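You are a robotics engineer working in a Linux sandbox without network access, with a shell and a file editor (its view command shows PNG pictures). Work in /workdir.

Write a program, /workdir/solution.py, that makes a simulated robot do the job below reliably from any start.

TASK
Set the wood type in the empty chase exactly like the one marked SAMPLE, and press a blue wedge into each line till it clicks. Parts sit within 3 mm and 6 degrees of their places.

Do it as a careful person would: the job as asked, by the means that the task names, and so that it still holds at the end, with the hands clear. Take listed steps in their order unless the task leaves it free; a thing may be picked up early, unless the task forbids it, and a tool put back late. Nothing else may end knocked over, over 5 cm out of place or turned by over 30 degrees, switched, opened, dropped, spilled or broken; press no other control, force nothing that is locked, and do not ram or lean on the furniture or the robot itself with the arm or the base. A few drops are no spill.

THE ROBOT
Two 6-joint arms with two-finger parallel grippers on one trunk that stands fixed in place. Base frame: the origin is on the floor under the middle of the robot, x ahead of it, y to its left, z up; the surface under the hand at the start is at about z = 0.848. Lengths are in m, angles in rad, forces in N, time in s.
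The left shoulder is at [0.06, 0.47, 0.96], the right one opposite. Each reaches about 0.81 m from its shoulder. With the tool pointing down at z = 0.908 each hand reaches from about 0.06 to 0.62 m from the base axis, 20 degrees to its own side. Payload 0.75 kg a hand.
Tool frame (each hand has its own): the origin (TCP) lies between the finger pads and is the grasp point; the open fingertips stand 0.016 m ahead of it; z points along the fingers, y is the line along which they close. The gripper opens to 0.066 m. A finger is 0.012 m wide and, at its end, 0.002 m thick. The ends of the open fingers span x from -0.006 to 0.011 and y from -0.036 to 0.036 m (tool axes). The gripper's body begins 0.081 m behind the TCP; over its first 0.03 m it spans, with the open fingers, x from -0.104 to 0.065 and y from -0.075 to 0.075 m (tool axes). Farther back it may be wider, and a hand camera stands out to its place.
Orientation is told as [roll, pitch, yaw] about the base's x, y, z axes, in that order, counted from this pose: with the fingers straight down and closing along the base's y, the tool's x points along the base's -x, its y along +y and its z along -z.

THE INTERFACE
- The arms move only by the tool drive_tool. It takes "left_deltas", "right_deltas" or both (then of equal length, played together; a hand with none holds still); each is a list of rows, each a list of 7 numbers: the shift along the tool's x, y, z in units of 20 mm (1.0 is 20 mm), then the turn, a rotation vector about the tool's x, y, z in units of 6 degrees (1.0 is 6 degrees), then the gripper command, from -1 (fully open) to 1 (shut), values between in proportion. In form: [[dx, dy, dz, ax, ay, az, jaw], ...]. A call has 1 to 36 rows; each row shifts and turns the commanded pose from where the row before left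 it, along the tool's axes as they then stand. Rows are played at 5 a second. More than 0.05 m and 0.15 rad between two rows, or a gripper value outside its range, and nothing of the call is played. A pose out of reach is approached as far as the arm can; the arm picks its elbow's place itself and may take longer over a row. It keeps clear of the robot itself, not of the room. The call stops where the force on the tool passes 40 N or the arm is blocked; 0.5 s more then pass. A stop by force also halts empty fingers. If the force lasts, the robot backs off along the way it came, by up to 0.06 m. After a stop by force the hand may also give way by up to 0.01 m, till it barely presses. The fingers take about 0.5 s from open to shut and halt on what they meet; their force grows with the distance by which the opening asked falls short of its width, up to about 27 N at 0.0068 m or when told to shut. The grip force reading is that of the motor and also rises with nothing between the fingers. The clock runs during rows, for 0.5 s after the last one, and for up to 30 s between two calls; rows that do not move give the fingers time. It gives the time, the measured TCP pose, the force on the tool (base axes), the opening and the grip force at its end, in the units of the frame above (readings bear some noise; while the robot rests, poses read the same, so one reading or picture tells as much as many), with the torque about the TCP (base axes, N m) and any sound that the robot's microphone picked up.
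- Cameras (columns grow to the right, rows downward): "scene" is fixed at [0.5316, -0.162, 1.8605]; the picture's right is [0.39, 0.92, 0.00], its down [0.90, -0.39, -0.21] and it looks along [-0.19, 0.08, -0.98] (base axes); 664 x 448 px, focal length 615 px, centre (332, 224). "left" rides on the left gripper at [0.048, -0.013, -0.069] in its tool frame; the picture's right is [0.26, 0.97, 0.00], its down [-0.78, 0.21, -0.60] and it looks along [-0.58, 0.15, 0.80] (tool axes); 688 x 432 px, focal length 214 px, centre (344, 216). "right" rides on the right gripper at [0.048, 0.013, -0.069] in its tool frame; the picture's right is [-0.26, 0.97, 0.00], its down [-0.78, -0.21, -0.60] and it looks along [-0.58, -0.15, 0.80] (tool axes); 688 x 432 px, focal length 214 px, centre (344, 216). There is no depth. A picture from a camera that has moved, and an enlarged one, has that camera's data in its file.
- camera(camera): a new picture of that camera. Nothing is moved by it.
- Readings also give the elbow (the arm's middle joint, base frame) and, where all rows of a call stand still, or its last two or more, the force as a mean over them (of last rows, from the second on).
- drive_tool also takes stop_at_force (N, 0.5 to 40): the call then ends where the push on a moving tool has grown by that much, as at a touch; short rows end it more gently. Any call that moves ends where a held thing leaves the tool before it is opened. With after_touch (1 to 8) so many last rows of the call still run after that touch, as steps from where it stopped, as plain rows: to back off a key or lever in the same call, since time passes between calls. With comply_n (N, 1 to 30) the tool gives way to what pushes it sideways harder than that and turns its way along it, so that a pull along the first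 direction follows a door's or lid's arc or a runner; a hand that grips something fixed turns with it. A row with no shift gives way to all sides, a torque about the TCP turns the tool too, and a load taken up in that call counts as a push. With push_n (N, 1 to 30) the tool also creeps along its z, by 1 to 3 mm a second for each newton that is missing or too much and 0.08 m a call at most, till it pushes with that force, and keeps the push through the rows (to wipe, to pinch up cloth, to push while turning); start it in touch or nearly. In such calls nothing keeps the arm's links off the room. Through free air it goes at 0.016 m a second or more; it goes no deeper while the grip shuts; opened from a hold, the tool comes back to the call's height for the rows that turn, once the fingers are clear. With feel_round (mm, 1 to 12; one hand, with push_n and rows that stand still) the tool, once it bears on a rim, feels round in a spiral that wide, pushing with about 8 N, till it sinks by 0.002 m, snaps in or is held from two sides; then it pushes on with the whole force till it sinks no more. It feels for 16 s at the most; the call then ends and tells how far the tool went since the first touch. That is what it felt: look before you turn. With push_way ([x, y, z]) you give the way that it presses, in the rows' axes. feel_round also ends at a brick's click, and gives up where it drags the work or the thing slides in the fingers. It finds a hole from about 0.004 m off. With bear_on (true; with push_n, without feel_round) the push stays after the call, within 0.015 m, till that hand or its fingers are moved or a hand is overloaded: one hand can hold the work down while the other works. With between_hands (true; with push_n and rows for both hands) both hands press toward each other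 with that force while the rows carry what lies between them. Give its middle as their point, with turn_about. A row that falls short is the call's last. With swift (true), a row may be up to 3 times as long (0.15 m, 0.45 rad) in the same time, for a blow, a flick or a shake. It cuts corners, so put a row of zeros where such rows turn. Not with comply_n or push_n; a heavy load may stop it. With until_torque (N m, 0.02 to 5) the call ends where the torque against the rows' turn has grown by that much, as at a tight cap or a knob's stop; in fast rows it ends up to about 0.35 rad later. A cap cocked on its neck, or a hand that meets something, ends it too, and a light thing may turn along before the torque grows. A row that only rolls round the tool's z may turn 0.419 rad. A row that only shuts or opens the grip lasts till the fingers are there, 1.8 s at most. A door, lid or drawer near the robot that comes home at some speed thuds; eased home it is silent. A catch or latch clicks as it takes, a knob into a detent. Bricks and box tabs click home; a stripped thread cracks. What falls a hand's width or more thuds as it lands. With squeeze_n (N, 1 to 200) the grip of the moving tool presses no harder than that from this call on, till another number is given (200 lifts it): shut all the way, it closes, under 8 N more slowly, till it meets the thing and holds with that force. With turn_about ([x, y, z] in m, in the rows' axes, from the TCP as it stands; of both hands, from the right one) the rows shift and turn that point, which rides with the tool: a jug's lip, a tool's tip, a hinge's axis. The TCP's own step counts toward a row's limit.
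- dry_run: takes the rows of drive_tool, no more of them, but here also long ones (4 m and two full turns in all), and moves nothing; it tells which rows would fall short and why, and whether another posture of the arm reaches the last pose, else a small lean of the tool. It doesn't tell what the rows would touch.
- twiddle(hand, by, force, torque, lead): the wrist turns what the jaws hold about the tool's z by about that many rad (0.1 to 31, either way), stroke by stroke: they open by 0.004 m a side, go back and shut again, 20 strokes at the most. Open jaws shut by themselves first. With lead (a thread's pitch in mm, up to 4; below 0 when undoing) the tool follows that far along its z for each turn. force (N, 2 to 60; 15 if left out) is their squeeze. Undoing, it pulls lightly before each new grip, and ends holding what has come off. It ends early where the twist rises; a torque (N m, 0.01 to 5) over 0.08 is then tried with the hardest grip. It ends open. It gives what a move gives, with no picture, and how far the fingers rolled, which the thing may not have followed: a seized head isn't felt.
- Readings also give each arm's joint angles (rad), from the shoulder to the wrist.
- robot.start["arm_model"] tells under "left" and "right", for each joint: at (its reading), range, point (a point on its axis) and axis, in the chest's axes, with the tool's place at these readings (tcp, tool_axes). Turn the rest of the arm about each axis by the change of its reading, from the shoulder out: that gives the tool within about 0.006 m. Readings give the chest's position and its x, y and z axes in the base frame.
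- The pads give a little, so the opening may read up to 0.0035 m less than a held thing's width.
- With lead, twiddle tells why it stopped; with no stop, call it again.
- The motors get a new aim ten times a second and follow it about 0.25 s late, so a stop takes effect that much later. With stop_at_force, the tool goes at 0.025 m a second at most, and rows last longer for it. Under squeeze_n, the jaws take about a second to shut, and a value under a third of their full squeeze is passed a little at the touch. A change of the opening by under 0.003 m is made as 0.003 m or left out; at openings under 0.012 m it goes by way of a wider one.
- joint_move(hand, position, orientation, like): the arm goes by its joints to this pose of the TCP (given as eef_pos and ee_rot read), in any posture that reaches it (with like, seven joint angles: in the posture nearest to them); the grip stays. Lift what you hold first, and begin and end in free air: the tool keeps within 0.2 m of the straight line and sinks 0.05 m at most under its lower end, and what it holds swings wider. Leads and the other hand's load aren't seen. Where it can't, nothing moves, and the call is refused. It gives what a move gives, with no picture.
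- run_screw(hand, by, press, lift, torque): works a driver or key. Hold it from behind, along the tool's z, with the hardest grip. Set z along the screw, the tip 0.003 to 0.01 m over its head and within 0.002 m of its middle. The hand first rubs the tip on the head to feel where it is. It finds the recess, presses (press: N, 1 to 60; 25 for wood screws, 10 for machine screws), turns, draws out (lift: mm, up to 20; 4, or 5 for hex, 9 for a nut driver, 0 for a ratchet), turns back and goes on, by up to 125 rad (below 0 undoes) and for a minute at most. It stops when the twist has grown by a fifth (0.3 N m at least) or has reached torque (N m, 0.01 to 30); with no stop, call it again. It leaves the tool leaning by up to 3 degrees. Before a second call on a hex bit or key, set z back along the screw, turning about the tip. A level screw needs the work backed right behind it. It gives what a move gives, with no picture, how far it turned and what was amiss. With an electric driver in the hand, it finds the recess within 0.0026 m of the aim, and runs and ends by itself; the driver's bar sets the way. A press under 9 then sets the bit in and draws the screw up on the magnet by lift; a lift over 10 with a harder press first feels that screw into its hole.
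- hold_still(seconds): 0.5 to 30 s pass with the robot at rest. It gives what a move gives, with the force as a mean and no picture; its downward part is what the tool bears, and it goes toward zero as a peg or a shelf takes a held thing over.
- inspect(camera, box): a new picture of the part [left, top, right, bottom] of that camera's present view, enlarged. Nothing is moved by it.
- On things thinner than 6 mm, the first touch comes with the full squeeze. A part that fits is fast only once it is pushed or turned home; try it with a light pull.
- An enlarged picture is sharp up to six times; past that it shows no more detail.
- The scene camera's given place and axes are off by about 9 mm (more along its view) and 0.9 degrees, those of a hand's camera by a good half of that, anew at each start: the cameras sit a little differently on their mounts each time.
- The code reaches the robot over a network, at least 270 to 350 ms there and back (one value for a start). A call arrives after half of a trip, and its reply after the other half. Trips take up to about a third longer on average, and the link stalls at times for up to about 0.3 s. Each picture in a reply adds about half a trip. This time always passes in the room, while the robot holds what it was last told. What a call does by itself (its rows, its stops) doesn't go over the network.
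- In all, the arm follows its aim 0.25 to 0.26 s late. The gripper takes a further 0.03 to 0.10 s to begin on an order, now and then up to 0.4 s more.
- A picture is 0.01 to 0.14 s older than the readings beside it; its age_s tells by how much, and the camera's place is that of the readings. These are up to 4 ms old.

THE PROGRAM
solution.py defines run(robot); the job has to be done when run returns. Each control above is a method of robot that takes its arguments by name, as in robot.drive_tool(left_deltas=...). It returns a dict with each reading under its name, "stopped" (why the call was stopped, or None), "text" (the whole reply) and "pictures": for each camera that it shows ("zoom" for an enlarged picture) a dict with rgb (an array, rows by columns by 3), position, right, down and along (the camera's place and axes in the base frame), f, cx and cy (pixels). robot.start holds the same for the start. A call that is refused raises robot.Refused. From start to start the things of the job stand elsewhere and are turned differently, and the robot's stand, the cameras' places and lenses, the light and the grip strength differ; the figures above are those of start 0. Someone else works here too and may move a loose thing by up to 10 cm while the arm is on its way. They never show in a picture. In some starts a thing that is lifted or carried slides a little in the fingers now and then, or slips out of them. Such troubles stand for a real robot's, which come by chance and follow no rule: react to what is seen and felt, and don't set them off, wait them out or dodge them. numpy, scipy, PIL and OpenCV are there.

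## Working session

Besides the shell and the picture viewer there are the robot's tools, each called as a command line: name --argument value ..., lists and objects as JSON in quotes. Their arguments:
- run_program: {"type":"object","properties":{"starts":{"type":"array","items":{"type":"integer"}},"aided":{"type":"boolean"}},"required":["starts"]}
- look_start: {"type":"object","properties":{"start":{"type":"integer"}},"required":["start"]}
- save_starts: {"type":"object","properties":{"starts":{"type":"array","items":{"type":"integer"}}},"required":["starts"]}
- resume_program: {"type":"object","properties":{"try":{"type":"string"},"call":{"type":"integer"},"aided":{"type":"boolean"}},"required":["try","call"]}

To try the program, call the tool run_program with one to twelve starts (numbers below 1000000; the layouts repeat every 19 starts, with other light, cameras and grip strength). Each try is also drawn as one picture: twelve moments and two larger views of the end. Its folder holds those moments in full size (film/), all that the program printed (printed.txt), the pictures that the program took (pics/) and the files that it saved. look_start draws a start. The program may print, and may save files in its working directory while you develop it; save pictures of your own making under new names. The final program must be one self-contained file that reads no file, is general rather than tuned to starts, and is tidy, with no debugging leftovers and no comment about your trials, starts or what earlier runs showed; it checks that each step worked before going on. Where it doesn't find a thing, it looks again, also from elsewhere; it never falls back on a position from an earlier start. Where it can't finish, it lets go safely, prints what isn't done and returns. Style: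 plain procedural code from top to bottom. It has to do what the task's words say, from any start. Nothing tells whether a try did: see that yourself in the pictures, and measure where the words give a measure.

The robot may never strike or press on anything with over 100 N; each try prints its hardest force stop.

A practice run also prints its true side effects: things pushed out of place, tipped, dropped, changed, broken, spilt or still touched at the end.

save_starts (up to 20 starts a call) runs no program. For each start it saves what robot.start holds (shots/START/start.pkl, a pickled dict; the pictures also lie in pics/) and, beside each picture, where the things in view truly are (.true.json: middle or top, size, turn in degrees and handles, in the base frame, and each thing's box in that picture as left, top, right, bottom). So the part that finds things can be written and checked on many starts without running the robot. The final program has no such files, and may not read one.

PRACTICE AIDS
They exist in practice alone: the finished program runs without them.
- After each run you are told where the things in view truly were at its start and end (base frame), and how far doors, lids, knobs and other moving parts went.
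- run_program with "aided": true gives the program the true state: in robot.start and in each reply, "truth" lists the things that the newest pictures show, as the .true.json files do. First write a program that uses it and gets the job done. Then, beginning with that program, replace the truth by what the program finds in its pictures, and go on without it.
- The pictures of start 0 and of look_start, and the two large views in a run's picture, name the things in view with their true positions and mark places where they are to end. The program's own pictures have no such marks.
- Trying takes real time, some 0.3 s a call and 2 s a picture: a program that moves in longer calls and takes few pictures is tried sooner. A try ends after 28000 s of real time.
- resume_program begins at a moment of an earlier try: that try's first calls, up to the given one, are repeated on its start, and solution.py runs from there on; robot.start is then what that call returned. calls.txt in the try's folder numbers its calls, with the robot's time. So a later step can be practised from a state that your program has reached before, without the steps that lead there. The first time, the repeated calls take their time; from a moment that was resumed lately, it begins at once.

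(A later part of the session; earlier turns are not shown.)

View /workdir/runs/002_start1/pics/000_scene.png

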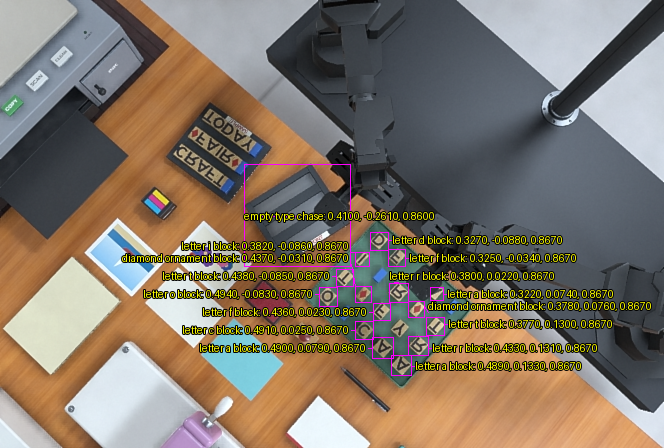

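```bash
cd /workdir; cat > solution.py <<'EOF'
import numpy as np, pickle, time, os
from scipy.spatial.transform import Rotation as Rot
R0=np.diag([-1.,1,-1])
def pose(r,h):
    return np.array(r[h+'_eef_pos']), Rot.from_euler('xyz',r[h+'_ee_rot']).as_matrix()@R0
def rows(p,R,p1,R1,jaw,step=0.03):
    rv=Rot.from_matrix(R.T@R1).as_rotvec()
    n=int(max(1,np.ceil(np.linalg.norm(p1-p)/step),np.ceil(np.linalg.norm(rv)/0.12)))
    out=[];Rc=R
    for i in range(n):
        out.append(list(Rc.T@(p1-p)/n/0.02)+list(rv/n/np.radians(6))+[jaw])
        Rc=Rc@Rot.from_rotvec(rv/n).as_matrix()
    return [[float(x) for x in r] for r in out]
def run(robot):
    log=[]
    def call(name,**k):
        t=time.time()
        r=getattr(robot,name)(**k)
        print('---',name,{a:b for a,b in k.items() if 'deltas' not in a},'real %.1f'%(time.time()-t),list(r.keys()) if len(log)<8 else '',{c:p['rgb'].shape for c,p in r.get('pictures',{}).items()})
        print(r['text'] if len(log)<10 else [ (k,r.get(k)) for k in ['t','right_eef_pos','right_ee_rot','right_contact_force','stopped']])
        log.append((name,k,r)); return r
    print(os.getcwd(), [a for a in dir(robot) if not a.startswith('_')])
    r=robot.start
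    call('inspect',camera='scene',box=[85,260,245,410])
    call('inspect',camera='scene',box=[205,210,365,360])
    call('inspect',camera='scene',box=[350,135,570,325])
    call('inspect',camera='scene',box=[150,275,240,375])
    p,R=pose(r,'right')
    call('dry_run',right_deltas=rows(p,R,np.array([0.55,0.0,0.88]),R0,-1))
    for tgt in [[0.40,-0.2,0.96],[0.40,-0.2,0.91],[0.42,-0.15,0.90],[0.40,-0.42,0.96],[0.40,-0.38,0.915]]:
        p1=np.array(tgt)
        r=call('drive_tool',right_deltas=rows(p,R,p1,R0,-1))
        p,R=p1,R0
        print('cmd',p1)
        call('camera',camera='right')
        call('inspect',camera='right',box=[200,20,500,240])
    r=call('drive_tool',right_deltas=rows(p,R,p+[0,0,0.05],R0,0))
    call('camera',camera='right')
    r=call('drive_tool',right_deltas=[[0,0,0,0,0,0,1]]*3)
    call('camera',camera='right')
    pickle.dump(log,open('log.pkl','wb'))
EOF
```

```text
(no output)
```

run_program --starts '[0]' --aided true

```text
start 0: the program ran to its end; ended at 19 s after 24 calls; force stops 0; side effects: none; picture: runs/003_start0/film.png
truly, at the start (base frame, m): empty type chase middle [0.404, -0.206, 0.856], turned -94.0 degrees; letter c block middle [0.507, 0.087, 0.864], turned -99.0 degrees; letter r block middle [0.396, 0.104, 0.864], turned -99.0 degrees; letter a block middle [0.524, 0.193, 0.864], turned -99.0 degrees; letter f block middle [0.452, 0.095, 0.864], turned -99.0 degrees; letter t block middle [0.413, 0.21, 0.864], turned -99.0 degrees; diamond ornament block middle [0.444, 0.042, 0.864], turned -99.0 degrees; letter f block middle [0.333, 0.059, 0.864], turned -99.0 degrees; letter a block middle [0.515, 0.14, 0.864], turned -99.0 degrees; letter i block middle [0.38, -0.003, 0.864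], turned -99.0 degrees; letter r block middle [0.468, 0.202, 0.864], turned -99.0 degrees; diamond ornament block middle [0.405, 0.157, 0.864], turned -99.0 degrees; letter t block middle [0.435, -0.012, 0.864], turned -99.0 degrees; letter o block middle [0.491, -0.02, 0.864], turned -99.0 degrees; letter d block middle [0.325, 0.005, 0.864], turned -99.0 degrees; letter a block middle [0.349, 0.165, 0.864], turned -99.0 degrees
truly, at the end (base frame, m): empty type chase middle [0.404, -0.206, 0.856], turned -94.0 degrees; letter c block middle [0.507, 0.087, 0.864], turned -99.0 degrees; letter r block middle [0.396, 0.104, 0.864], turned -99.0 degrees; letter a block middle [0.524, 0.193, 0.864], turned -99.0 degrees; letter f block middle [0.452, 0.095, 0.864], turned -99.0 degrees; letter t block middle [0.413, 0.21, 0.864], turned -99.0 degrees; diamond ornament block middle [0.444, 0.042, 0.864], turned -99.0 degrees; letter f block middle [0.333, 0.059, 0.864], turned -99.0 degrees; letter a block middle [0.515, 0.14, 0.864], turned -99.0 degrees; letter i block middle [0.38, -0.003, 0.864], turned -99.0 degrees; letter r block middle [0.468, 0.202, 0.864], turned -99.0 degrees; diamond ornament block middle [0.405, 0.157, 0.864], turned -99.0 degrees; letter t block middle [0.435, -0.012, 0.864], turned -99.0 degrees; letter o block middle [0.491, -0.02, 0.864], turned -99.0 degrees; letter d block middle [0.325, 0.005, 0.864], turned -99.0 degrees; letter a block middle [0.349, 0.165, 0.864], turned -99.0 degrees
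pos', [0.4198, -0.1523, 0.9015]), ('right_ee_rot', [0.004, 0.003, 0.0]), ('right_contact_force', [-9.3, -9.1, -0.7]), ('stopped', None)]
cmd [ 0.42 -0.15  0.9 ]
--- camera {'camera': 'right'} real 0.6  {'right': (432, 688, 3)}
[('t', None), ('right_eef_pos', None), ('right_ee_rot', None), ('right_contact_force', None), ('stopped', None)]
--- inspect {'camera': 'right', 'box': [200, 20, 500, 240]} real 0.6  {'zoom': (432, 688, 3)}
[('t', None), ('right_eef_pos', None), ('right_ee_rot', None), ('right_contact_force', None), ('stopped', None)]
--- drive_tool {} real 1.7  {}
[('t', 11.8), ('right_eef_pos', [0.4024, -0.4156, 0.9528]), ('right_ee_rot', [0.01, 0.014, 0.0]), ('right_contact_force', [11.0, 3.0, -1.3]), ('stopped', None)]
cmd [ 0.4  -0.42  0.96]
--- camera {'camera': 'right'} real 0.8  {'right': (432, 688, 3)}
[('t', None), ('right_eef_pos', None), ('right_ee_rot', None), ('right_contact_force', None), ('stopped', None)]
--- inspect {'camera': 'right', 'box': [200, 20, 500, 240]} real 0.7  {'zoom': (432, 688, 3)}
[('t', None), ('right_eef_pos', None), ('right_ee_rot', None), ('right_contact_force', None), ('stopped', None)]
--- drive_tool {} real 0.9  {}
[('t', 14.0), ('right_eef_pos', [0.4009, -0.3802, 0.9185]), ('right_ee_rot', [0.014, -0.007, -0.002]), ('right_contact_force', [2.0, -0.8, 3.8]), ('stopped', None)]
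cmd [ 0.4   -0.38   0.915]
--- camera {'camera': 'right'} real 0.6  {'right': (432, 688, 3)}
[('t', None), ('right_eef_pos', None), ('right_ee_rot', None), ('right_contact_force', None), ('stopped', None)]
--- inspect {'camera': 'right', 'box': [200, 20, 500, 240]} real 0.6  {'zoom': (432, 688, 3)}
[('t', None), ('right_eef_pos', None), ('right_ee_rot', None), ('right_contact_force', None), ('stopped', None)]
--- drive_tool {} real 0.9  {}
[('t', 16.0), ('right_eef_pos', [0.3969, -0.3801, 0.9527]), ('right_ee_rot', [0.011, 0.028, 0.0]), ('right_contact_force', [0.2, 0.3, -7.5]), ('stopped', None)]
--- camera {'camera': 'right'} real 0.6  {'right': (432, 688, 3)}
[('t', None), ('right_eef_pos', None), ('right_ee_rot', None), ('right_contact_force', None), ('stopped', None)]
--- drive_tool {} real 1.0  {}
[('t', 18.0), ('right_eef_pos', [0.3969, -0.3803, 0.9542]), ('right_ee_rot', [0.011, 0.028, 0.0]), ('right_contact_force', [2.9, 0.5, -4.8]), ('stopped', None)]
--- camera {'camera': 'right'} real 0.8  {'right': (432, 688, 3)}
[('t', None), ('right_eef_pos', None), ('right_ee_rot', None), ('right_contact_force', None), ('stopped', None)]
```

```bash
cd /workdir; ls -R runs/003_start0 | head -60; head -c 7000 runs/003_start0/printed.txt; cat runs/003_start0/calls.txt | cut -c1-150 | head -12
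```

```text
runs/003_start0:
calls.txt
film
film.png
log.pkl
pics
printed.txt
solution.py

runs/003_start0/film:
00_0s.png
01_0s.png
02_6s.png
03_6s.png
04_6s.png
05_12s.png
06_12s.png
07_18s.png
08_18s.png
09_18s.png
10_19s.png
11_19s.png

runs/003_start0/pics:
000_left.json
000_left.png
000_right.json
000_right.png
000_scene.json
000_scene.png
001_zoom.json
001_zoom.png
002_zoom.json
002_zoom.png
003_zoom.json
003_zoom.png
004_zoom.json
004_zoom.png
007_right.json
007_right.png
008_zoom.json
008_zoom.png
011_right.json
011_right.png
012_zoom.json
012_zoom.png
014_right.json
014_right.png
015_zoom.json
015_zoom.png
018_right.json
018_right.png
019_zoom.json
019_zoom.png
021_right.json
021_right.png
022_zoom.json
022_zoom.png
024_right.json
024_right.png
/workdir/runs/003_start0 ['Refused', 'start']
--- inspect {'camera': 'scene', 'box': [85, 260, 245, 410]} real 0.7 ['stopped', 'text', '2.99 times; it has an f, cx and cy of its own', 'truth', 'pictures'] {'zoom': (448, 664, 3)}
2.99 times; it has an f, cx and cy of its own
--- inspect {'camera': 'scene', 'box': [205, 210, 365, 360]} real 0.6 ['stopped', 'text', '2.99 times; it has an f, cx and cy of its own', 'truth', 'pictures'] {'zoom': (448, 664, 3)}
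2.99 times; it has an f, cx and cy of its own
--- inspect {'camera': 'scene', 'box': [350, 135, 570, 325]} real 0.6 ['stopped', 'text', '2.36 times; it has an f, cx and cy of its own', 'truth', 'pictures'] {'zoom': (448, 664, 3)}
2.36 times; it has an f, cx and cy of its own
--- inspect {'camera': 'scene', 'box': [150, 275, 240, 375]} real 0.6 ['stopped', 'text', '4.48 times; it has an f, cx and cy of its own', 'truth', 'pictures'] {'zoom': (448, 664, 3)}
4.48 times; it has an f, cx and cy of its own
--- dry_run {} real 0.3 ['stopped', 'text', 'right hand would fall short', 'truth', 'pictures'] {}
right hand would fall short: row 8, 9, 10, 11, 12 (row 8: the arm is stretched; short by 0.025 m and 0.0 rad; no clear posture reaches the last pose from here)
--- drive_tool {} real 1.3 ['stopped', 'text', 't', 'left_eef_pos', 'left_ee_rot', 'left_contact_force', 'left_torque', 'left_width', 'left_gripper_force', 'left_joint angles', 'left_elbow', 'right_eef_pos', 'right_ee_rot', 'right_contact_force', 'right_torque', 'right_width', 'right_gripper_force', 'right_joint angles', 'right_elbow', "right joints allow a turn about the tool's z of", 'chest position', 'chest axes', 'truth', 'pictures'] {}
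t: 4.0
left_eef_pos: [0.3243, 0.1433, 1.0593]
left_ee_rot: [0.012, 0.007, 0.0]
left_contact_force: [-1.7, 2.8, -2.1]
left_torque: [-0.16, -0.06, -0.01]
left_width: 0.0661
left_gripper_force: 0.1
left_joint angles: [0.89, 0.22, 0.0, 1.288, -0.002, 1.648, 0.89]
left_elbow: [0.138, 0.374, 1.2401]
right_eef_pos: [0.3995, -0.1981, 0.9655]
right_ee_rot: [0.007, -0.002, 0.0]
right_contact_force: [1.4, 1.0, 4.2]
right_torque: [-0.24, 0.18, -0.01]
right_width: 0.0661
right_gripper_force: 0.0
right_joint angles: [0.674, 0.284, 0.0, 1.51, 0.005, 1.342, 0.672]
right_elbow: [0.1698, -0.3819, 1.231]
right joints allow a turn about the tool's z of: [2.269, -3.665]
chest position: [0.0, 0.0001, 0.9601]
chest axes: [[1.0, 0.0, 0.0], [0.0, 1.0, 0.0], [0.0, 0.0, 1.0]]
cmd [ 0.4  -0.2   0.96]
--- camera {'camera': 'right'} real 0.6 ['stopped', 'text', 'taken', 'truth', 'pictures'] {'right': (432, 688, 3)}
taken
--- inspect {'camera': 'right', 'box': [200, 20, 500, 240]} real 0.6 ['stopped', 'text', '1.96 times; it has an f, cx and cy of its own', 'truth', 'pictures'] {'zoom': (432, 688, 3)}
1.96 times; it has an f, cx and cy of its own
--- drive_tool {} real 0.8  {}
t: 6.0
left_eef_pos: [0.3243, 0.1433, 1.0593]
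left_ee_rot: [0.012, 0.007, 0.0]
left_contact_force: [-2.2, 2.2, -1.3]
left_torque: [-0.15, -0.11, 0.02]
left_width: 0.0661
left_gripper_force: 0.1
left_joint angles: [0.89, 0.22, 0.0, 1.288, -0.002, 1.648, 0.89]
left_elbow: [0.138, 0.374, 1.2401]
right_eef_pos: [0.4001, -0.1978, 0.9157]
right_ee_rot: [0.009, -0.003, -0.002]
right_contact_force: [1.1, 2.0, 5.4]
right_torque: [-0.26, 0.19, 0.02]
right_width: 0.0661
right_gripper_force: 0.1
right_joint angles: [0.672, 0.333, 0.0, 1.607, 0.005, 1.194, 0.672]
right_elbow: [0.181, -0.374, 1.2241]
right joints allow a turn about the tool's z of: [2.269, -3.665]
chest position: [0.0, 0.0001, 0.9601]
chest axes: [[1.0, 0.0, 0.0], [0.0, 1.0, 0.0], [0.0, 0.0, 1.0]]
cmd [ 0.4  -0.2   0.91]
--- camera {'camera': 'right'} real 0.8  {'right': (432, 688, 3)}
taken
--- inspect {'camera': 'right', 'box': [200, 20, 500, 240]} real 0.5  {'zoom': (432, 688, 3)}
[('t', None), ('right_eef_pos', None), ('right_ee_rot', None), ('right_contact_force', None), ('stopped', None)]
--- drive_tool {} real 0.8  {}
[('t', 8.2), ('right_eef_pos', [0.4198, -0.1523, 0.9015]), ('right_ee_rot', [0.004, 0.003, 0.0]), ('right_contact_force', [-9.3, -9.1, -0.7]), ('stopped', None)]
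cmd [ 0.42 -0.15  0.9 ]
--- camera {'camera': 'right'} real 0.6  {'right': (432, 688, 3)}
[('t', None), ('right_eef_pos', None), ('right_ee_rot', None), ('right_contact_force', None), ('stopped', None)]
--- inspect {'camera': 'right', 'box': [200, 20, 500, 240]} real 0.6  {'zoom': (432, 688, 3)}
[('t', None), ('right_eef_pos', None), ('right_ee_rot', None), ('right_contact_force', None), ('stopped', None)]
--- drive_tool {} real 1.7  {}
[('t', 11.8), ('right_eef_pos', [0.4024, -0.4156, 0.9528]), ('right_ee_rot', [0.01, 0.014, 0.0]), ('right_contact_force', [11.0, 3.0, -1.3]), ('stopped', None)]
cmd [ 0.4  -0.42  0.96]
--- camera {'camera': 'right'} real 0.8  {'right': (432, 688, 3)}
[('t', None), ('right_eef_pos', None), ('right_ee_rot', None), ('right_contact_force', None), ('stopped', None)]
--- inspect {'camera': 'right', 'box': [200, 20, 500, 240]} real 0.7  {'zoom': (432, 688, 3)}
[('t', None), ('right_eef_pos', None), ('right_ee_rot', None), ('right_contact_force', None), ('stopped', None)]
--- drive_tool {} real 0.9  {}
[('t', 14.0), ('right_eef_pos', [0.4009, -0.3802, 0.9185]), ('right_ee_rot', [0.014, -0.007, -0.002]), ('right_contact_force', [2.0, -0.8, 3.8]), ('stopped', None)]
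cmd [ 0.4   -0.38   0.915]
--- camera {'camera': 'right'} real 0.6  {'right': (432, 688, 3)}
[('t', None), ('right_eef_pos', None), ('right_ee_rot', None), ('right_contact_force', None), ('stopped', None)]
--- inspect {'camera': 'right', 'box': [200, 20, 500, 240]} real 0.6  {'zoom': (432, 688, 3)}
[('t', None), ('right_eef_pos', None), ('right_ee_rot', None), ('right_contact_force', None), ('stopped', None)]
--- drive_tool {} real 0.9  {}
[('t', 16.0), ('right_eef_pos', [0.3969, -0.3801, 0.9527]), ('right_ee_rot', [0.011, 0.028, 0.0]), ('right_contact_force', [0.2, 0.3, -7.5]), ('stopped', None)]
--- camera {'camera': 'right'} real 0.6  {'right': (432, 688, 3)}
[('t', None), ('right_eef_pos', None), ('right_ee_rot', None), ('right_contact_force', None), ('stopped', None)]
--- drive_tool {} real 1.0  {}
[('t', 18.0), ('right_eef_pos', [0.3969, -0.3803, 0.9542]), ('right_ee_rot', [0.011, 0.028, 0.0]), ('right_contact_force', [2.9, 0.5, -4.8]), ('stopped', None)]
--- camera {'camera': 'right'} real 0.8  {'right': (432, 688, 3)}
[('t', None), ('right_eef_pos', None), ('right_ee_rot', None), ('right_contact_force', None), ('stopped', None)]
1 0.2 s inspect
2 0.6 s inspect
3 1.0 s inspect
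4 1.4 s inspect
5 1.9 s dry_run
6 4.0 s drive_tool
7 4.3 s camera
8 4.7 s inspect
9 6.0 s drive_tool
10 6.3 s camera
11 6.7 s inspect
12 8.2 s drive_tool
```

```bash
cd /workdir; cat > mont.py <<'EOF'
import sys,cv2,numpy as np
def mont(ims,out,cols=2,scale=1.0,labels=None):
    ims=[cv2.imread(i) if isinstance(i,str) else i for i in ims]
    h=max(i.shape[0] for i in ims);w=max(i.shape[1] for i in ims)
    rows=(len(ims)+cols-1)//cols
    M=np.zeros((rows*h,cols*w,3),np.uint8)
    for k,i in enumerate(ims):
        if i.ndim==2: i=cv2.cvtColor(i,cv2.COLOR_GRAY2BGR)
        M[k//cols*h:k//cols*h+i.shape[0],k%cols*w:k%cols*w+i.shape[1]]=i
        if labels: cv2.putText(M,str(labels[k]),(k%cols*w+4,k//cols*h+int(16/scale)),0,0.5/scale,(0,255,255),max(1,int(1/scale)))
    if scale!=1: M=cv2.resize(M,None,fx=scale,fy=scale,interpolation=cv2.INTER_AREA)
    cv2.imwrite(out,M)
if __name__=='__main__':
    mont(sys.argv[4:],sys.argv[1],int(sys.argv[2]),float(sys.argv[3]),[a.split('/')[-1] for a in sys.argv[4:]])
EOF
P=runs/003_start0/pics; python3 mont.py v/a.png 2 1 $P/00[1-4]_zoom.png; python3 mont.py v/b.png 2 1 $P/007_right.png $P/011_right.png $P/014_right.png $P/018_right.png $P/021_right.png $P/024_right.png; ls $P; cat $P/001_zoom.json $P/008_zoom.json $P/007_right.json
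```

```text
000_left.json
000_left.png
000_right.json
000_right.png
000_scene.json
000_scene.png
001_zoom.json
001_zoom.png
002_zoom.json
002_zoom.png
003_zoom.json
003_zoom.png
004_zoom.json
004_zoom.png
007_right.json
007_right.png
008_zoom.json
008_zoom.png
011_right.json
011_right.png
012_zoom.json
012_zoom.png
014_right.json
014_right.png
015_zoom.json
015_zoom.png
018_right.json
018_right.png
019_zoom.json
019_zoom.png
021_right.json
021_right.png
022_zoom.json
022_zoom.png
024_right.json
024_right.png
027_right.json
027_right.png
{"position": [0.5316, -0.162, 1.8605], "right": [0.3945, 0.9189, 0.0], "down": [0.8993, -0.3861, -0.2054], "along": [-0.1887, 0.081, -0.9787], "f": 1838.1, "cx": 830.8, "cy": -107.5, "age_s": 0.09}{"position": [0.3519, -0.1854, 1.034], "right": [0.2563, 0.9666, 0.0097], "down": [0.7739, -0.2112, 0.5971], "along": [0.5792, -0.1455, -0.8021], "f": 419.6, "cx": 332.2, "cy": 384.9, "age_s": 0.032}{"position": [0.3519, -0.1854, 1.034], "right": [0.2563, 0.9666, 0.0097], "down": [0.7739, -0.2112, 0.5972], "along": [0.5792, -0.1456, -0.8021], "f": 213.7, "cx": 344.0, "cy": 216.0, "age_s": 0.045}
```

View /workdir/v/a.png

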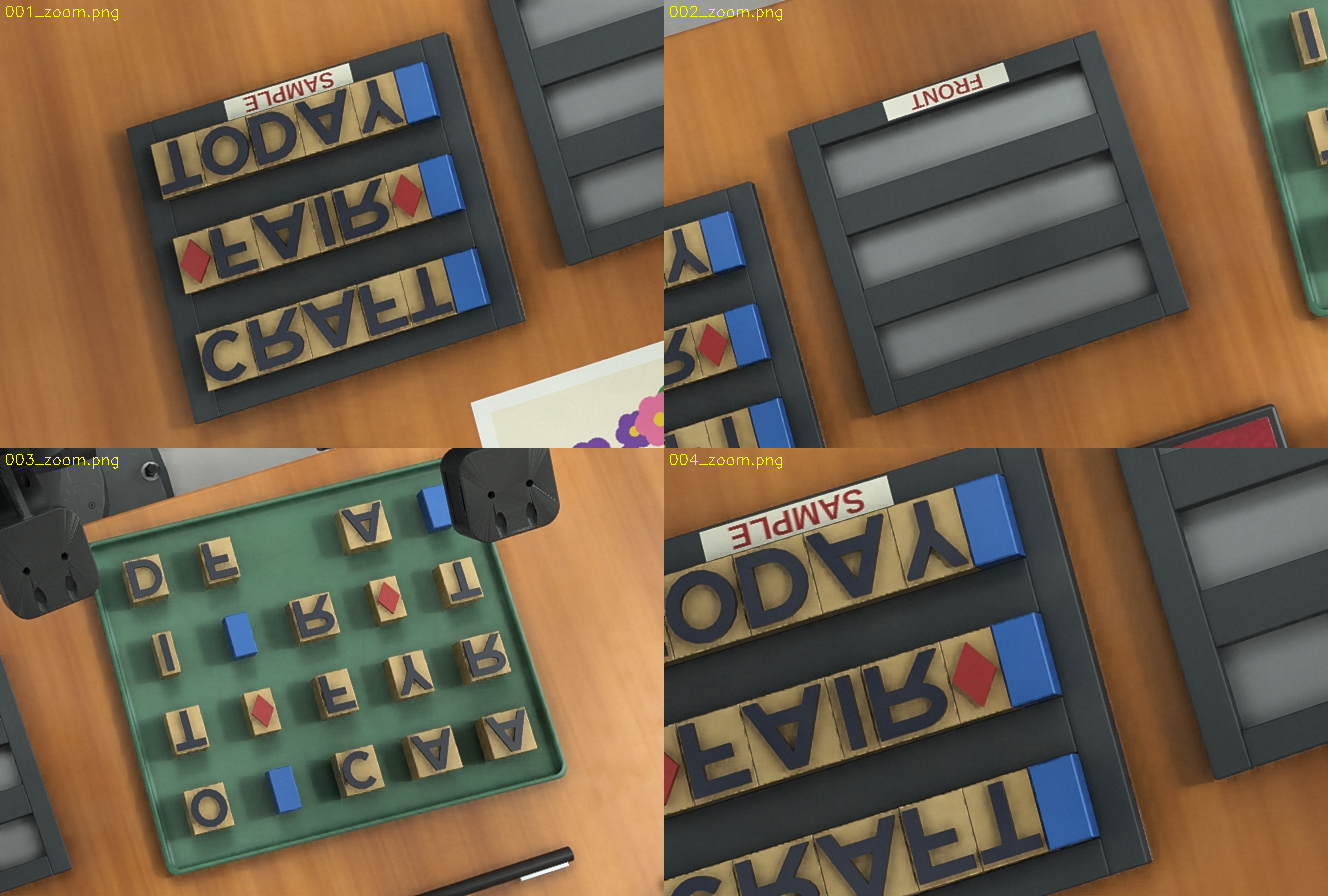

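View /workdir/v/b.png

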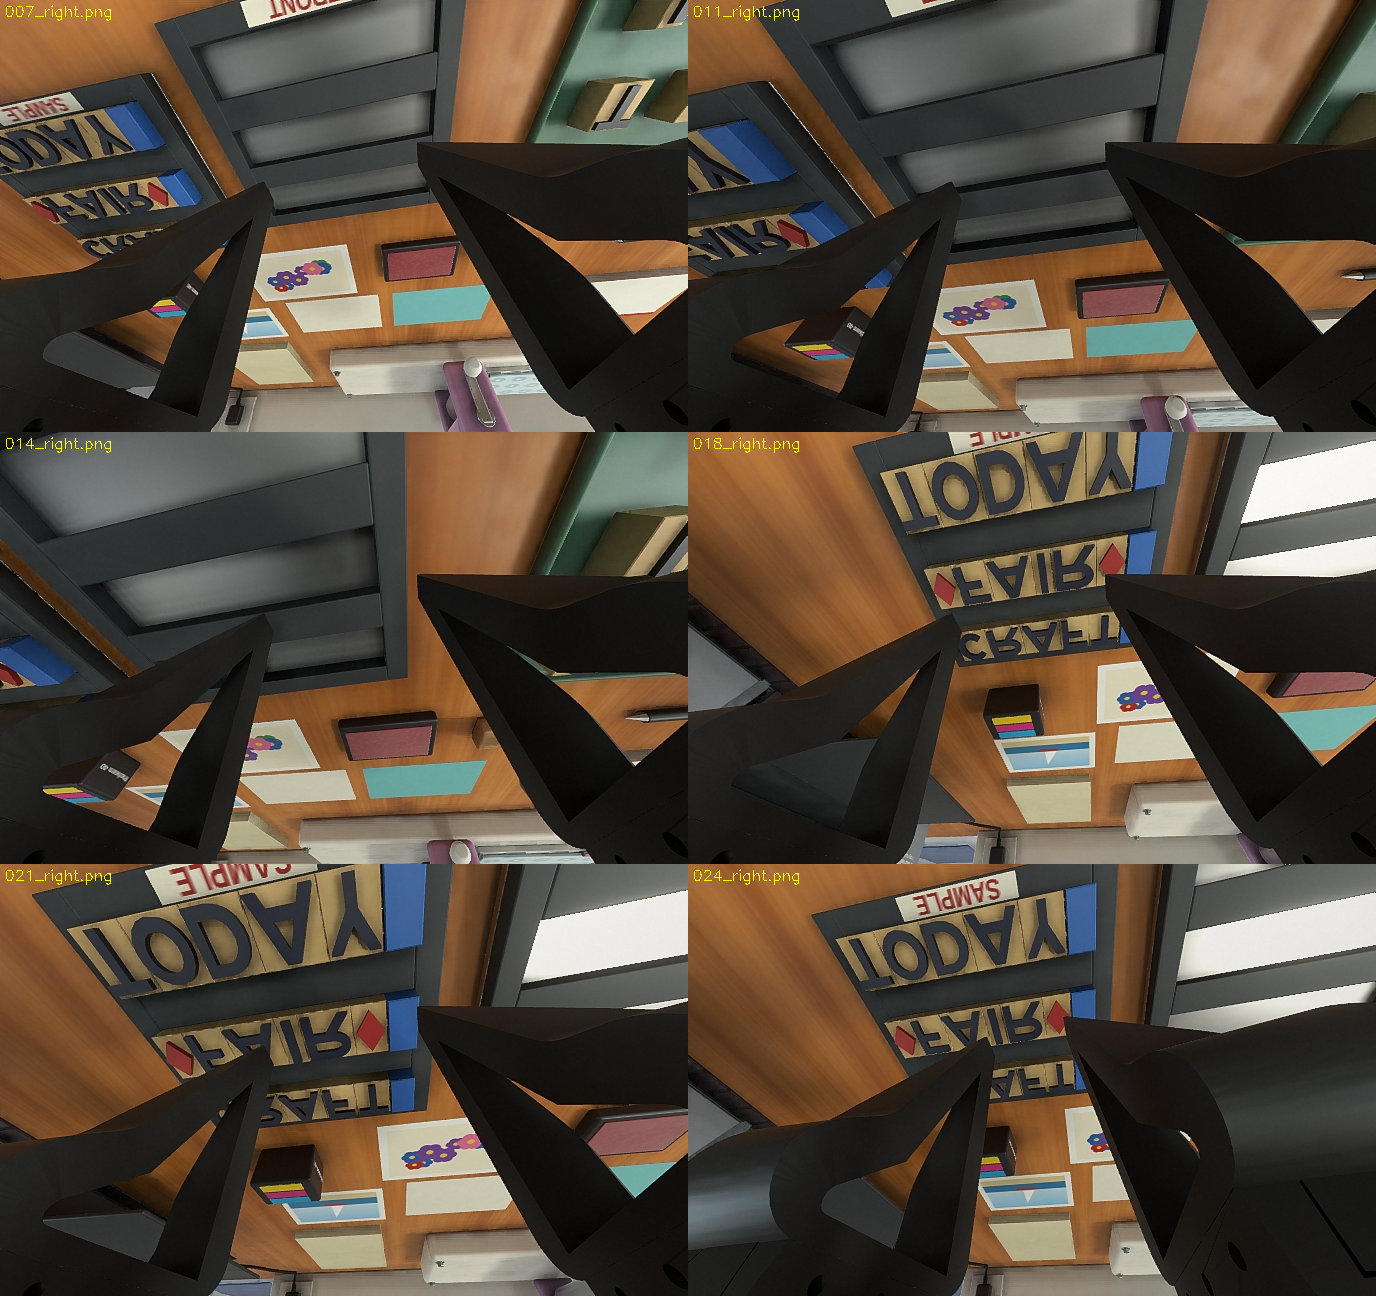

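```bash
cd /workdir; cat > lib.py <<'EOF'
import numpy as np, cv2, json, pickle
from scipy.spatial.transform import Rotation as Rot
def loadpic(path):
    d=json.load(open(path+'.json'))
    d={k:(np.array(v) if isinstance(v,list) else v) for k,v in d.items()}
    d['rgb']=cv2.imread(path+'.png')[:,:,::-1].copy()
    return d
def camT(p):
    T=np.eye(4); R=np.column_stack([p['right'],p['down'],p['along']])
    u,_,vt=np.linalg.svd(R); T[:3,:3]=u@vt; T[:3,3]=p['position']; return T
def proj(p,P,T=None):
    T=camT(p) if T is None else T
    q=(np.asarray(P)-T[:3,3])@T[:3,:3]
    return q[...,:2]/q[...,2:]*p['f']+[p['cx'],p['cy']]
def rectify(p,c,yaw,w,h,res,T=None):
    a=np.array([np.cos(yaw),np.sin(yaw),0]);b=np.array([-np.sin(yaw),np.cos(yaw),0])
    u=(np.arange(int(w/res))+.5)*res-w/2; v=h/2-(np.arange(int(h/res))+.5)*res
    P=np.asarray(c)+u[None,:,None]*a+v[:,None,None]*b
    uv=(proj(p,P,T)-.5).astype(np.float32)
    return cv2.remap(p['rgb'],uv[...,0],uv[...,1],cv2.INTER_CUBIC)
def save(path,rgb): cv2.imwrite(path,np.ascontiguousarray(rgb[:,:,::-1]) if rgb.ndim==3 else rgb)
EOF
python3 -c "
from lib import *
p=loadpic('runs/003_start0/pics/002_zoom')
im=rectify(p,[0.404,-0.206,0.864],np.radians(-94),0.24,0.22,0.00025)
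save('v/a.png',np.clip(im*1.8,0,255).astype(np.uint8))
import pickle
for i in [0,1,2,3]:
  s=pickle.load(open(f'shots/{i}/start.pkl','rb'))
  for h in ['left','right']:
    m=s['arm_model'][h]
    # undo joints to zero
    pts=np.array(m['point']+[m['tcp']]);ax=np.array(m['axis']);Rt=np.array(m['tool_axes']).T
    for j in range(7):
        if j==2: continue
        R=Rot.from_rotvec(-m['at'][j]*ax[j]/np.linalg.norm(ax[j])).as_matrix()
        pts[j+1:]=(pts[j+1:]-pts[j])@R.T+pts[j]; ax[j+1:]=ax[j+1:]@R.T; Rt=R@Rt
    if i<2: print(h,np.round(pts,4).tolist(),np.round(ax,3).tolist(),np.round(Rt,3).tolist())
"
```

```text
left [[0.06, 0.47, -0.048], [0.06, 0.47, 0.0], [0.06, 0.47, 0.0], [0.1195, 0.4701, 0.3], [0.1196, 0.47, 0.5001], [0.1196, 0.47, 0.6001], [0.1196, 0.47, 0.7048], [0.1195, 0.4701, 0.7998]] [[0.0, 0.0, -1.0], [-0.0, 1.0, 0.0], [0.0, 0.0, 0.0], [-0.0, 1.0, -0.0], [-0.0, 0.0, -1.0], [-0.0, 1.0, -0.0], [-0.0, 0.0, -1.0]] [[1.0, 0.001, -0.001], [-0.001, 1.0, -0.0], [0.001, -0.0, 1.0]]
right [[0.06, -0.47, -0.0481], [0.06, -0.47, 0.0], [0.06, -0.47, 0.0], [0.1196, -0.47, 0.3], [0.1196, -0.47, 0.5], [0.1196, -0.4699, 0.6], [0.1196, -0.47, 0.7048], [0.1196, -0.47, 0.7998]] [[0.0, 0.0, 1.0], [0.0, 1.0, 0.0], [0.0, 0.0, 0.0], [0.0, 1.0, 0.0], [0.0, -0.0, 1.0], [0.0, 1.0, -0.0], [-0.0, 0.0, 1.0]] [[1.0, -0.001, -0.001], [0.001, 1.0, 0.0], [0.001, -0.0, 1.0]]
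left [[0.06, 0.47, -0.048], [0.06, 0.47, 0.0], [0.06, 0.47, 0.0], [0.1196, 0.47, 0.3], [0.1196, 0.47, 0.5], [0.1196, 0.47, 0.6], [0.1196, 0.47, 0.7047], [0.1195, 0.47, 0.7997]] [[0.0, 0.0, -1.0], [-0.0, 1.0, 0.0], [0.0, 0.0, 0.0], [-0.0, 1.0, 0.0], [0.0, -0.0, -1.0], [-0.0, 1.0, -0.0], [0.0, -0.0, -1.0]] [[1.0, 0.001, -0.001], [-0.001, 1.0, 0.0], [0.001, -0.0, 1.0]]
right [[0.06, -0.47, -0.0481], [0.06, -0.47, 0.0], [0.06, -0.47, 0.0], [0.1195, -0.47, 0.3], [0.1194, -0.47, 0.5001], [0.1194, -0.47, 0.6], [0.1194, -0.47, 0.7048], [0.1193, -0.47, 0.7998]] [[0.0, 0.0, 1.0], [0.0, 1.0, 0.0], [0.0, 0.0, 0.0], [0.0, 1.0, 0.0], [-0.0, 0.0, 1.0], [0.0, 1.0, 0.0], [-0.0, -0.0, 1.0]] [[1.0, -0.001, -0.001], [0.001, 1.0, -0.0], [0.001, 0.0, 1.0]]
```

View /workdir/v/a.png

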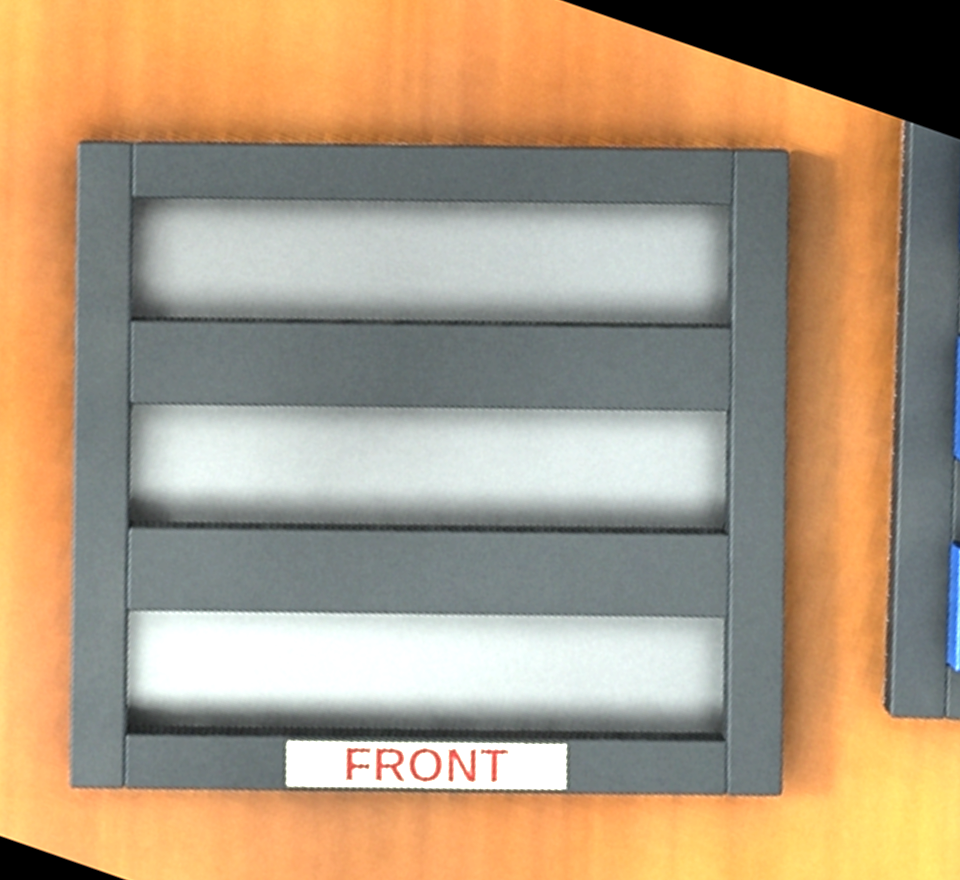

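```bash
cd /workdir; cat > kin.py <<'EOF'
import numpy as np
from scipy.spatial.transform import Rotation as Rot
DOWN=np.diag([-1.,1,-1])
SIDE={'left':1.0,'right':-1.0}
def rx(a): return Rot.from_rotvec([a,0,0]).as_matrix()
def ry(a): return Rot.from_rotvec([0,a,0]).as_matrix()
def rz(a): return Rot.from_rotvec([0,0,a]).as_matrix()
def frame(R=np.eye(3),p=(0,0,0)):
    T=np.eye(4);T[:3,:3]=R;T[:3,3]=p;return T
def inv(T): return frame(T[:3,:3].T,-T[:3,:3].T@T[:3,3])
def pose(r,h): return frame(Rot.from_euler('xyz',r[h+'_ee_rot']).as_matrix()@DOWN,r[h+'_eef_pos'])
def shoulder(h): return np.array([0.06,0.47*SIDE[h],0.96])
UP=np.array([0.0595,0,0.3]);FORE=0.3;HAND=0.1998
def fk(h,q):
    R=rz(q[0])@ry(q[1]);p=shoulder(h)+R@UP
    R=R@ry(q[2]);p=p+R[:,2]*FORE
    R=R@rz(q[3])@ry(q[4])@rz(q[5])
    return frame(R,p+R[:,2]*HAND)
def ik(h,T):
    w=T[:3,3]-T[:3,2]*HAND-shoulder(h)
    a=np.linalg.norm(UP);d=np.linalg.norm(w);off=np.arctan2(UP[0],UP[2])
    q0=np.arctan2(w[1],w[0])
    bend=np.arccos(np.clip((d*d-a*a-FORE**2)/(2*a*FORE),-1,1))
    q1=np.arctan2(np.hypot(w[0],w[1]),w[2])-np.arctan2(FORE*np.sin(bend),a+FORE*np.cos(bend))-off
    q2=bend+off
    M=(rz(q0)@ry(q1+q2)).T@T[:3,:3]
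    return np.array([q0,q1,q2,np.arctan2(M[1,2],M[0,2]),np.arccos(np.clip(M[2,2],-1,1)),np.arctan2(M[2,1],-M[2,0])])
def row(A,B,jaw):
    D=inv(A)@B
    return [float(x) for x in list(D[:3,3]/0.02)+list(Rot.from_matrix(D[:3,:3]).as_rotvec()/np.radians(6))+[jaw]]
def jrows(h,A,B,jaw):
    qa,qb=ik(h,A),ik(h,B)
    n=1
    while True:
        Ts=[A]+[fk(h,qa+(qb-qa)*i/n) for i in range(1,n)]+[B]
        rows=[row(a,b,jaw) for a,b in zip(Ts,Ts[1:])]
        r=np.array(rows)
        if np.linalg.norm(r[:,:3],axis=1).max()<2.0 and np.linalg.norm(r[:,3:6],axis=1).max()<1.35: return rows
        n+=1
def tool(p,head,tilt=0.0):
    "head: base direction of the tool's x (camera side); tilt>0 points the fingers that way"
    return frame(rz(head+np.pi)@DOWN@ry(tilt),p)
EOF
cat > solution.py <<'EOF'
import sys; sys.path.insert(0,'/workdir')
import numpy as np, pickle, time
from kin import *
def run(robot):
    log=[]
    cmd={h:pose(robot.start,h) for h in SIDE}
    for h in SIDE: cmd[h][:3,:3]=DOWN
    def call(name,tag='',**k):
        r=getattr(robot,name)(**k)
        log.append((name,tag,{h:cmd[h].copy() for h in cmd},r))
        if r['stopped']: print(tag,r['stopped'])
        return r
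    def go(h,T,jaw=-1,tag=''):
        rows=jrows(h,cmd[h],T,jaw); cmd[h]=T
        for i in range(0,len(rows),36): r=call('drive_tool',tag,**{h+'_deltas':rows[i:i+36]})
        return r
    h='right'
    T0=tool([0.404,-0.23,0.92],np.radians(86),np.radians(15))
    go(h,T0,0)
    q0=ik(h,T0)
    amp=np.array([0.02,0.02,0.02,0.04,0.04,0.04])*np.array([1,-1,-1,1,1,1])
    seq=list(np.arange(0,1.01,0.125))+list(np.arange(0.875,-1.01,-0.125))+list(np.arange(-0.875,0.51,0.125))
    for s in seq:
        go(h,fk(h,q0+amp*s),0,'stair')
        call('camera','stair',camera='right')
    for k in range(4):
        call('hold_still','hold',seconds=2)
        call('camera','hold',camera='right')
    # side view of the right gripper from the left camera
    go('right',tool([0.36,-0.05,1.0],np.radians(180),0),0)
    go('left',tool([0.36,0.13,1.02],np.radians(90),np.radians(-30)),-1)
    call('camera','side',camera='left')
    call('camera','side',camera='scene')
    go('right',tool([0.40,-0.30,0.93],np.radians(90),0),-1)
    call('camera','wedge',camera='right')
    go('left',tool([0.33,0.215,0.915],np.radians(180),np.radians(-10)),-1)
    call('camera','wedge',camera='left')
    call('inspect','wedge',camera='left',box=[270,100,430,220])
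    go('left',tool([0.33,0.215,0.95],np.radians(180),np.radians(-10)),-1)
    go('left',tool([0.36,0.265,0.915],np.radians(90),np.radians(-15)),-1)
    call('camera','wedge',camera='left')
    call('inspect','wedge',camera='left',box=[270,100,430,220])
    pickle.dump(log,open('log.pkl','wb'))
EOF
python3 -c "
from kin import *
import pickle
s=pickle.load(open('shots/0/start.pkl','rb'))
for h in SIDE:
    T=pose(s,h);q=ik(h,T);print(q,s[h+'_joint angles'],abs(fk(h,q)-T).max())
print(tool([0,0,0],np.radians(90),0.3))
"
```

```text
[-0.89162225  0.21967836  1.28688571  0.00209779  1.64876245 -0.89143122] [0.89, 0.22, 0.0, 1.288, -0.002, 1.648, 0.89] 4.440892098500626e-16
[ 1.05143142e+00  2.59711471e-01  1.23057129e+00 -6.47812943e-04
  1.66247155e+00  1.04935072e+00] [1.051, 0.26, 0.0, 1.23, 0.0, 1.663, 1.047] 2.220446049250313e-16
[[ 2.12127313e-16  1.00000000e+00  6.56186675e-17  0.00000000e+00]
 [ 9.55336489e-01 -2.22044605e-16  2.95520207e-01  0.00000000e+00]
 [ 2.95520207e-01  0.00000000e+00 -9.55336489e-01  0.00000000e+00]
 [ 0.00000000e+00  0.00000000e+00  0.00000000e+00  1.00000000e+00]]
```

run_program --starts '[0]'

```text
start 0: the program ran to its end; ended at 89 s after 96 calls; force stops 0; side effects: none; picture: runs/004_start0/film.png
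truly, at the start (base frame, m): empty type chase middle [0.404, -0.206, 0.856], turned -94.0 degrees; letter c block middle [0.507, 0.087, 0.864], turned -99.0 degrees; letter r block middle [0.396, 0.104, 0.864], turned -99.0 degrees; letter a block middle [0.524, 0.193, 0.864], turned -99.0 degrees; letter f block middle [0.452, 0.095, 0.864], turned -99.0 degrees; letter t block middle [0.413, 0.21, 0.864], turned -99.0 degrees; diamond ornament block middle [0.444, 0.042, 0.864], turned -99.0 degrees; letter f block middle [0.333, 0.059, 0.864], turned -99.0 degrees; letter a block middle [0.515, 0.14, 0.864], turned -99.0 degrees; letter i block middle [0.38, -0.003, 0.864], turned -99.0 degrees; letter r block middle [0.468, 0.202, 0.864], turned -99.0 degrees; diamond ornament block middle [0.405, 0.157, 0.864], turned -99.0 degrees; letter t block middle [0.435, -0.012, 0.864], turned -99.0 degrees; letter o block middle [0.491, -0.02, 0.864], turned -99.0 degrees; letter d block middle [0.325, 0.005, 0.864], turned -99.0 degrees; letter a block middle [0.349, 0.165, 0.864], turned -99.0 degrees
truly, at the end (base frame, m): empty type chase middle [0.404, -0.206, 0.856], turned -94.0 degrees; letter c block middle [0.507, 0.087, 0.864], turned -99.0 degrees; letter r block middle [0.396, 0.104, 0.864], turned -99.0 degrees; letter a block middle [0.524, 0.193, 0.864], turned -99.0 degrees; letter f block middle [0.452, 0.095, 0.864], turned -99.0 degrees; letter t block middle [0.413, 0.21, 0.864], turned -99.0 degrees; diamond ornament block middle [0.444, 0.042, 0.864], turned -99.0 degrees; letter f block middle [0.333, 0.059, 0.864], turned -99.0 degrees; letter a block middle [0.515, 0.14, 0.864], turned -99.0 degrees; letter i block middle [0.38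, -0.003, 0.864], turned -99.0 degrees; letter r block middle [0.468, 0.202, 0.864], turned -99.0 degrees; diamond ornament block middle [0.405, 0.157, 0.864], turned -99.0 degrees; letter t block middle [0.435, -0.012, 0.864], turned -99.0 degrees; letter o block middle [0.491, -0.02, 0.864], turned -99.0 degrees; letter d block middle [0.325, 0.005, 0.864], turned -99.0 degrees; letter a block middle [0.349, 0.165, 0.864], turned -99.0 degrees
```

```bash
cd /workdir; python3 -c "import matplotlib" ; cat > plot.py <<'EOF'
import numpy as np, cv2
COL=[(200,0,0),(0,140,0),(0,0,220),(0,150,200),(200,0,200),(120,120,0),(0,0,0)]
def panel(series,title='',w=440,h=300,line=True):
    im=np.full((h,w,3),255,np.uint8)
    X=np.concatenate([np.asarray(s[0],float) for s in series]);Y=np.concatenate([np.asarray(s[1],float) for s in series])
    x0,x1,y0,y1=X.min(),X.max()+1e-9,Y.min(),Y.max()+1e-9
    f=lambda x,y:(int(50+(x-x0)/(x1-x0)*(w-60)),int(h-22-(y-y0)/(y1-y0)*(h-42)))
    for t in np.linspace(0,1,5):
        x=x0+t*(x1-x0);y=y0+t*(y1-y0)
        cv2.line(im,f(x,y0),f(x,y1),(225,)*3);cv2.line(im,f(x0,y),f(x1,y),(225,)*3)
        cv2.putText(im,'%.3g'%x,(f(x,y0)[0]-14,h-6),0,0.35,(0,0,0));cv2.putText(im,'%.3g'%y,(2,f(x0,y)[1]+3),0,0.35,(0,0,0))
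    for k,s in enumerate(series):
        P=[f(x,y) for x,y in zip(*s)]
        for p in P: cv2.circle(im,p,2,COL[k%7],-1)
        if line: cv2.polylines(im,[np.array(P)],False,COL[k%7],1,cv2.LINE_AA)
    cv2.putText(im,title,(60,14),0,0.45,(0,0,0))
    return im
EOF
python3 -c "
from kin import *; from lib import *; from plot import *; from mont import mont
log=pickle.load(open('runs/004_start0/log.pkl','rb'))
Q=[];C=[]
for n,t,c,r in log:
    if n in('drive_tool','hold_still') and t in('stair','hold'):
        C.append(ik('right',c['right']));Q.append(np.delete(r['right_joint angles'],2))
Q=np.array(Q);C=np.array(C)
mont([panel([((C[:,j]-C[0,j])*1e3,(Q[:,j]-C[0,j])*1e3)],'joint %d'%j) for j in range(6)],'v/a.png',3)
ims=[list(r['pictures'].values())[0]['rgb'][:,:,::-1] for n,t,c,r in log if t in('side','wedge')]
mont(ims[:1]+ims[2:],'v/b.png',2)
"
```

```text
Traceback (most recent call last):
  File "<string>", line 1, in <module>
    import matplotlib
ModuleNotFoundError: No module named 'matplotlib'
```

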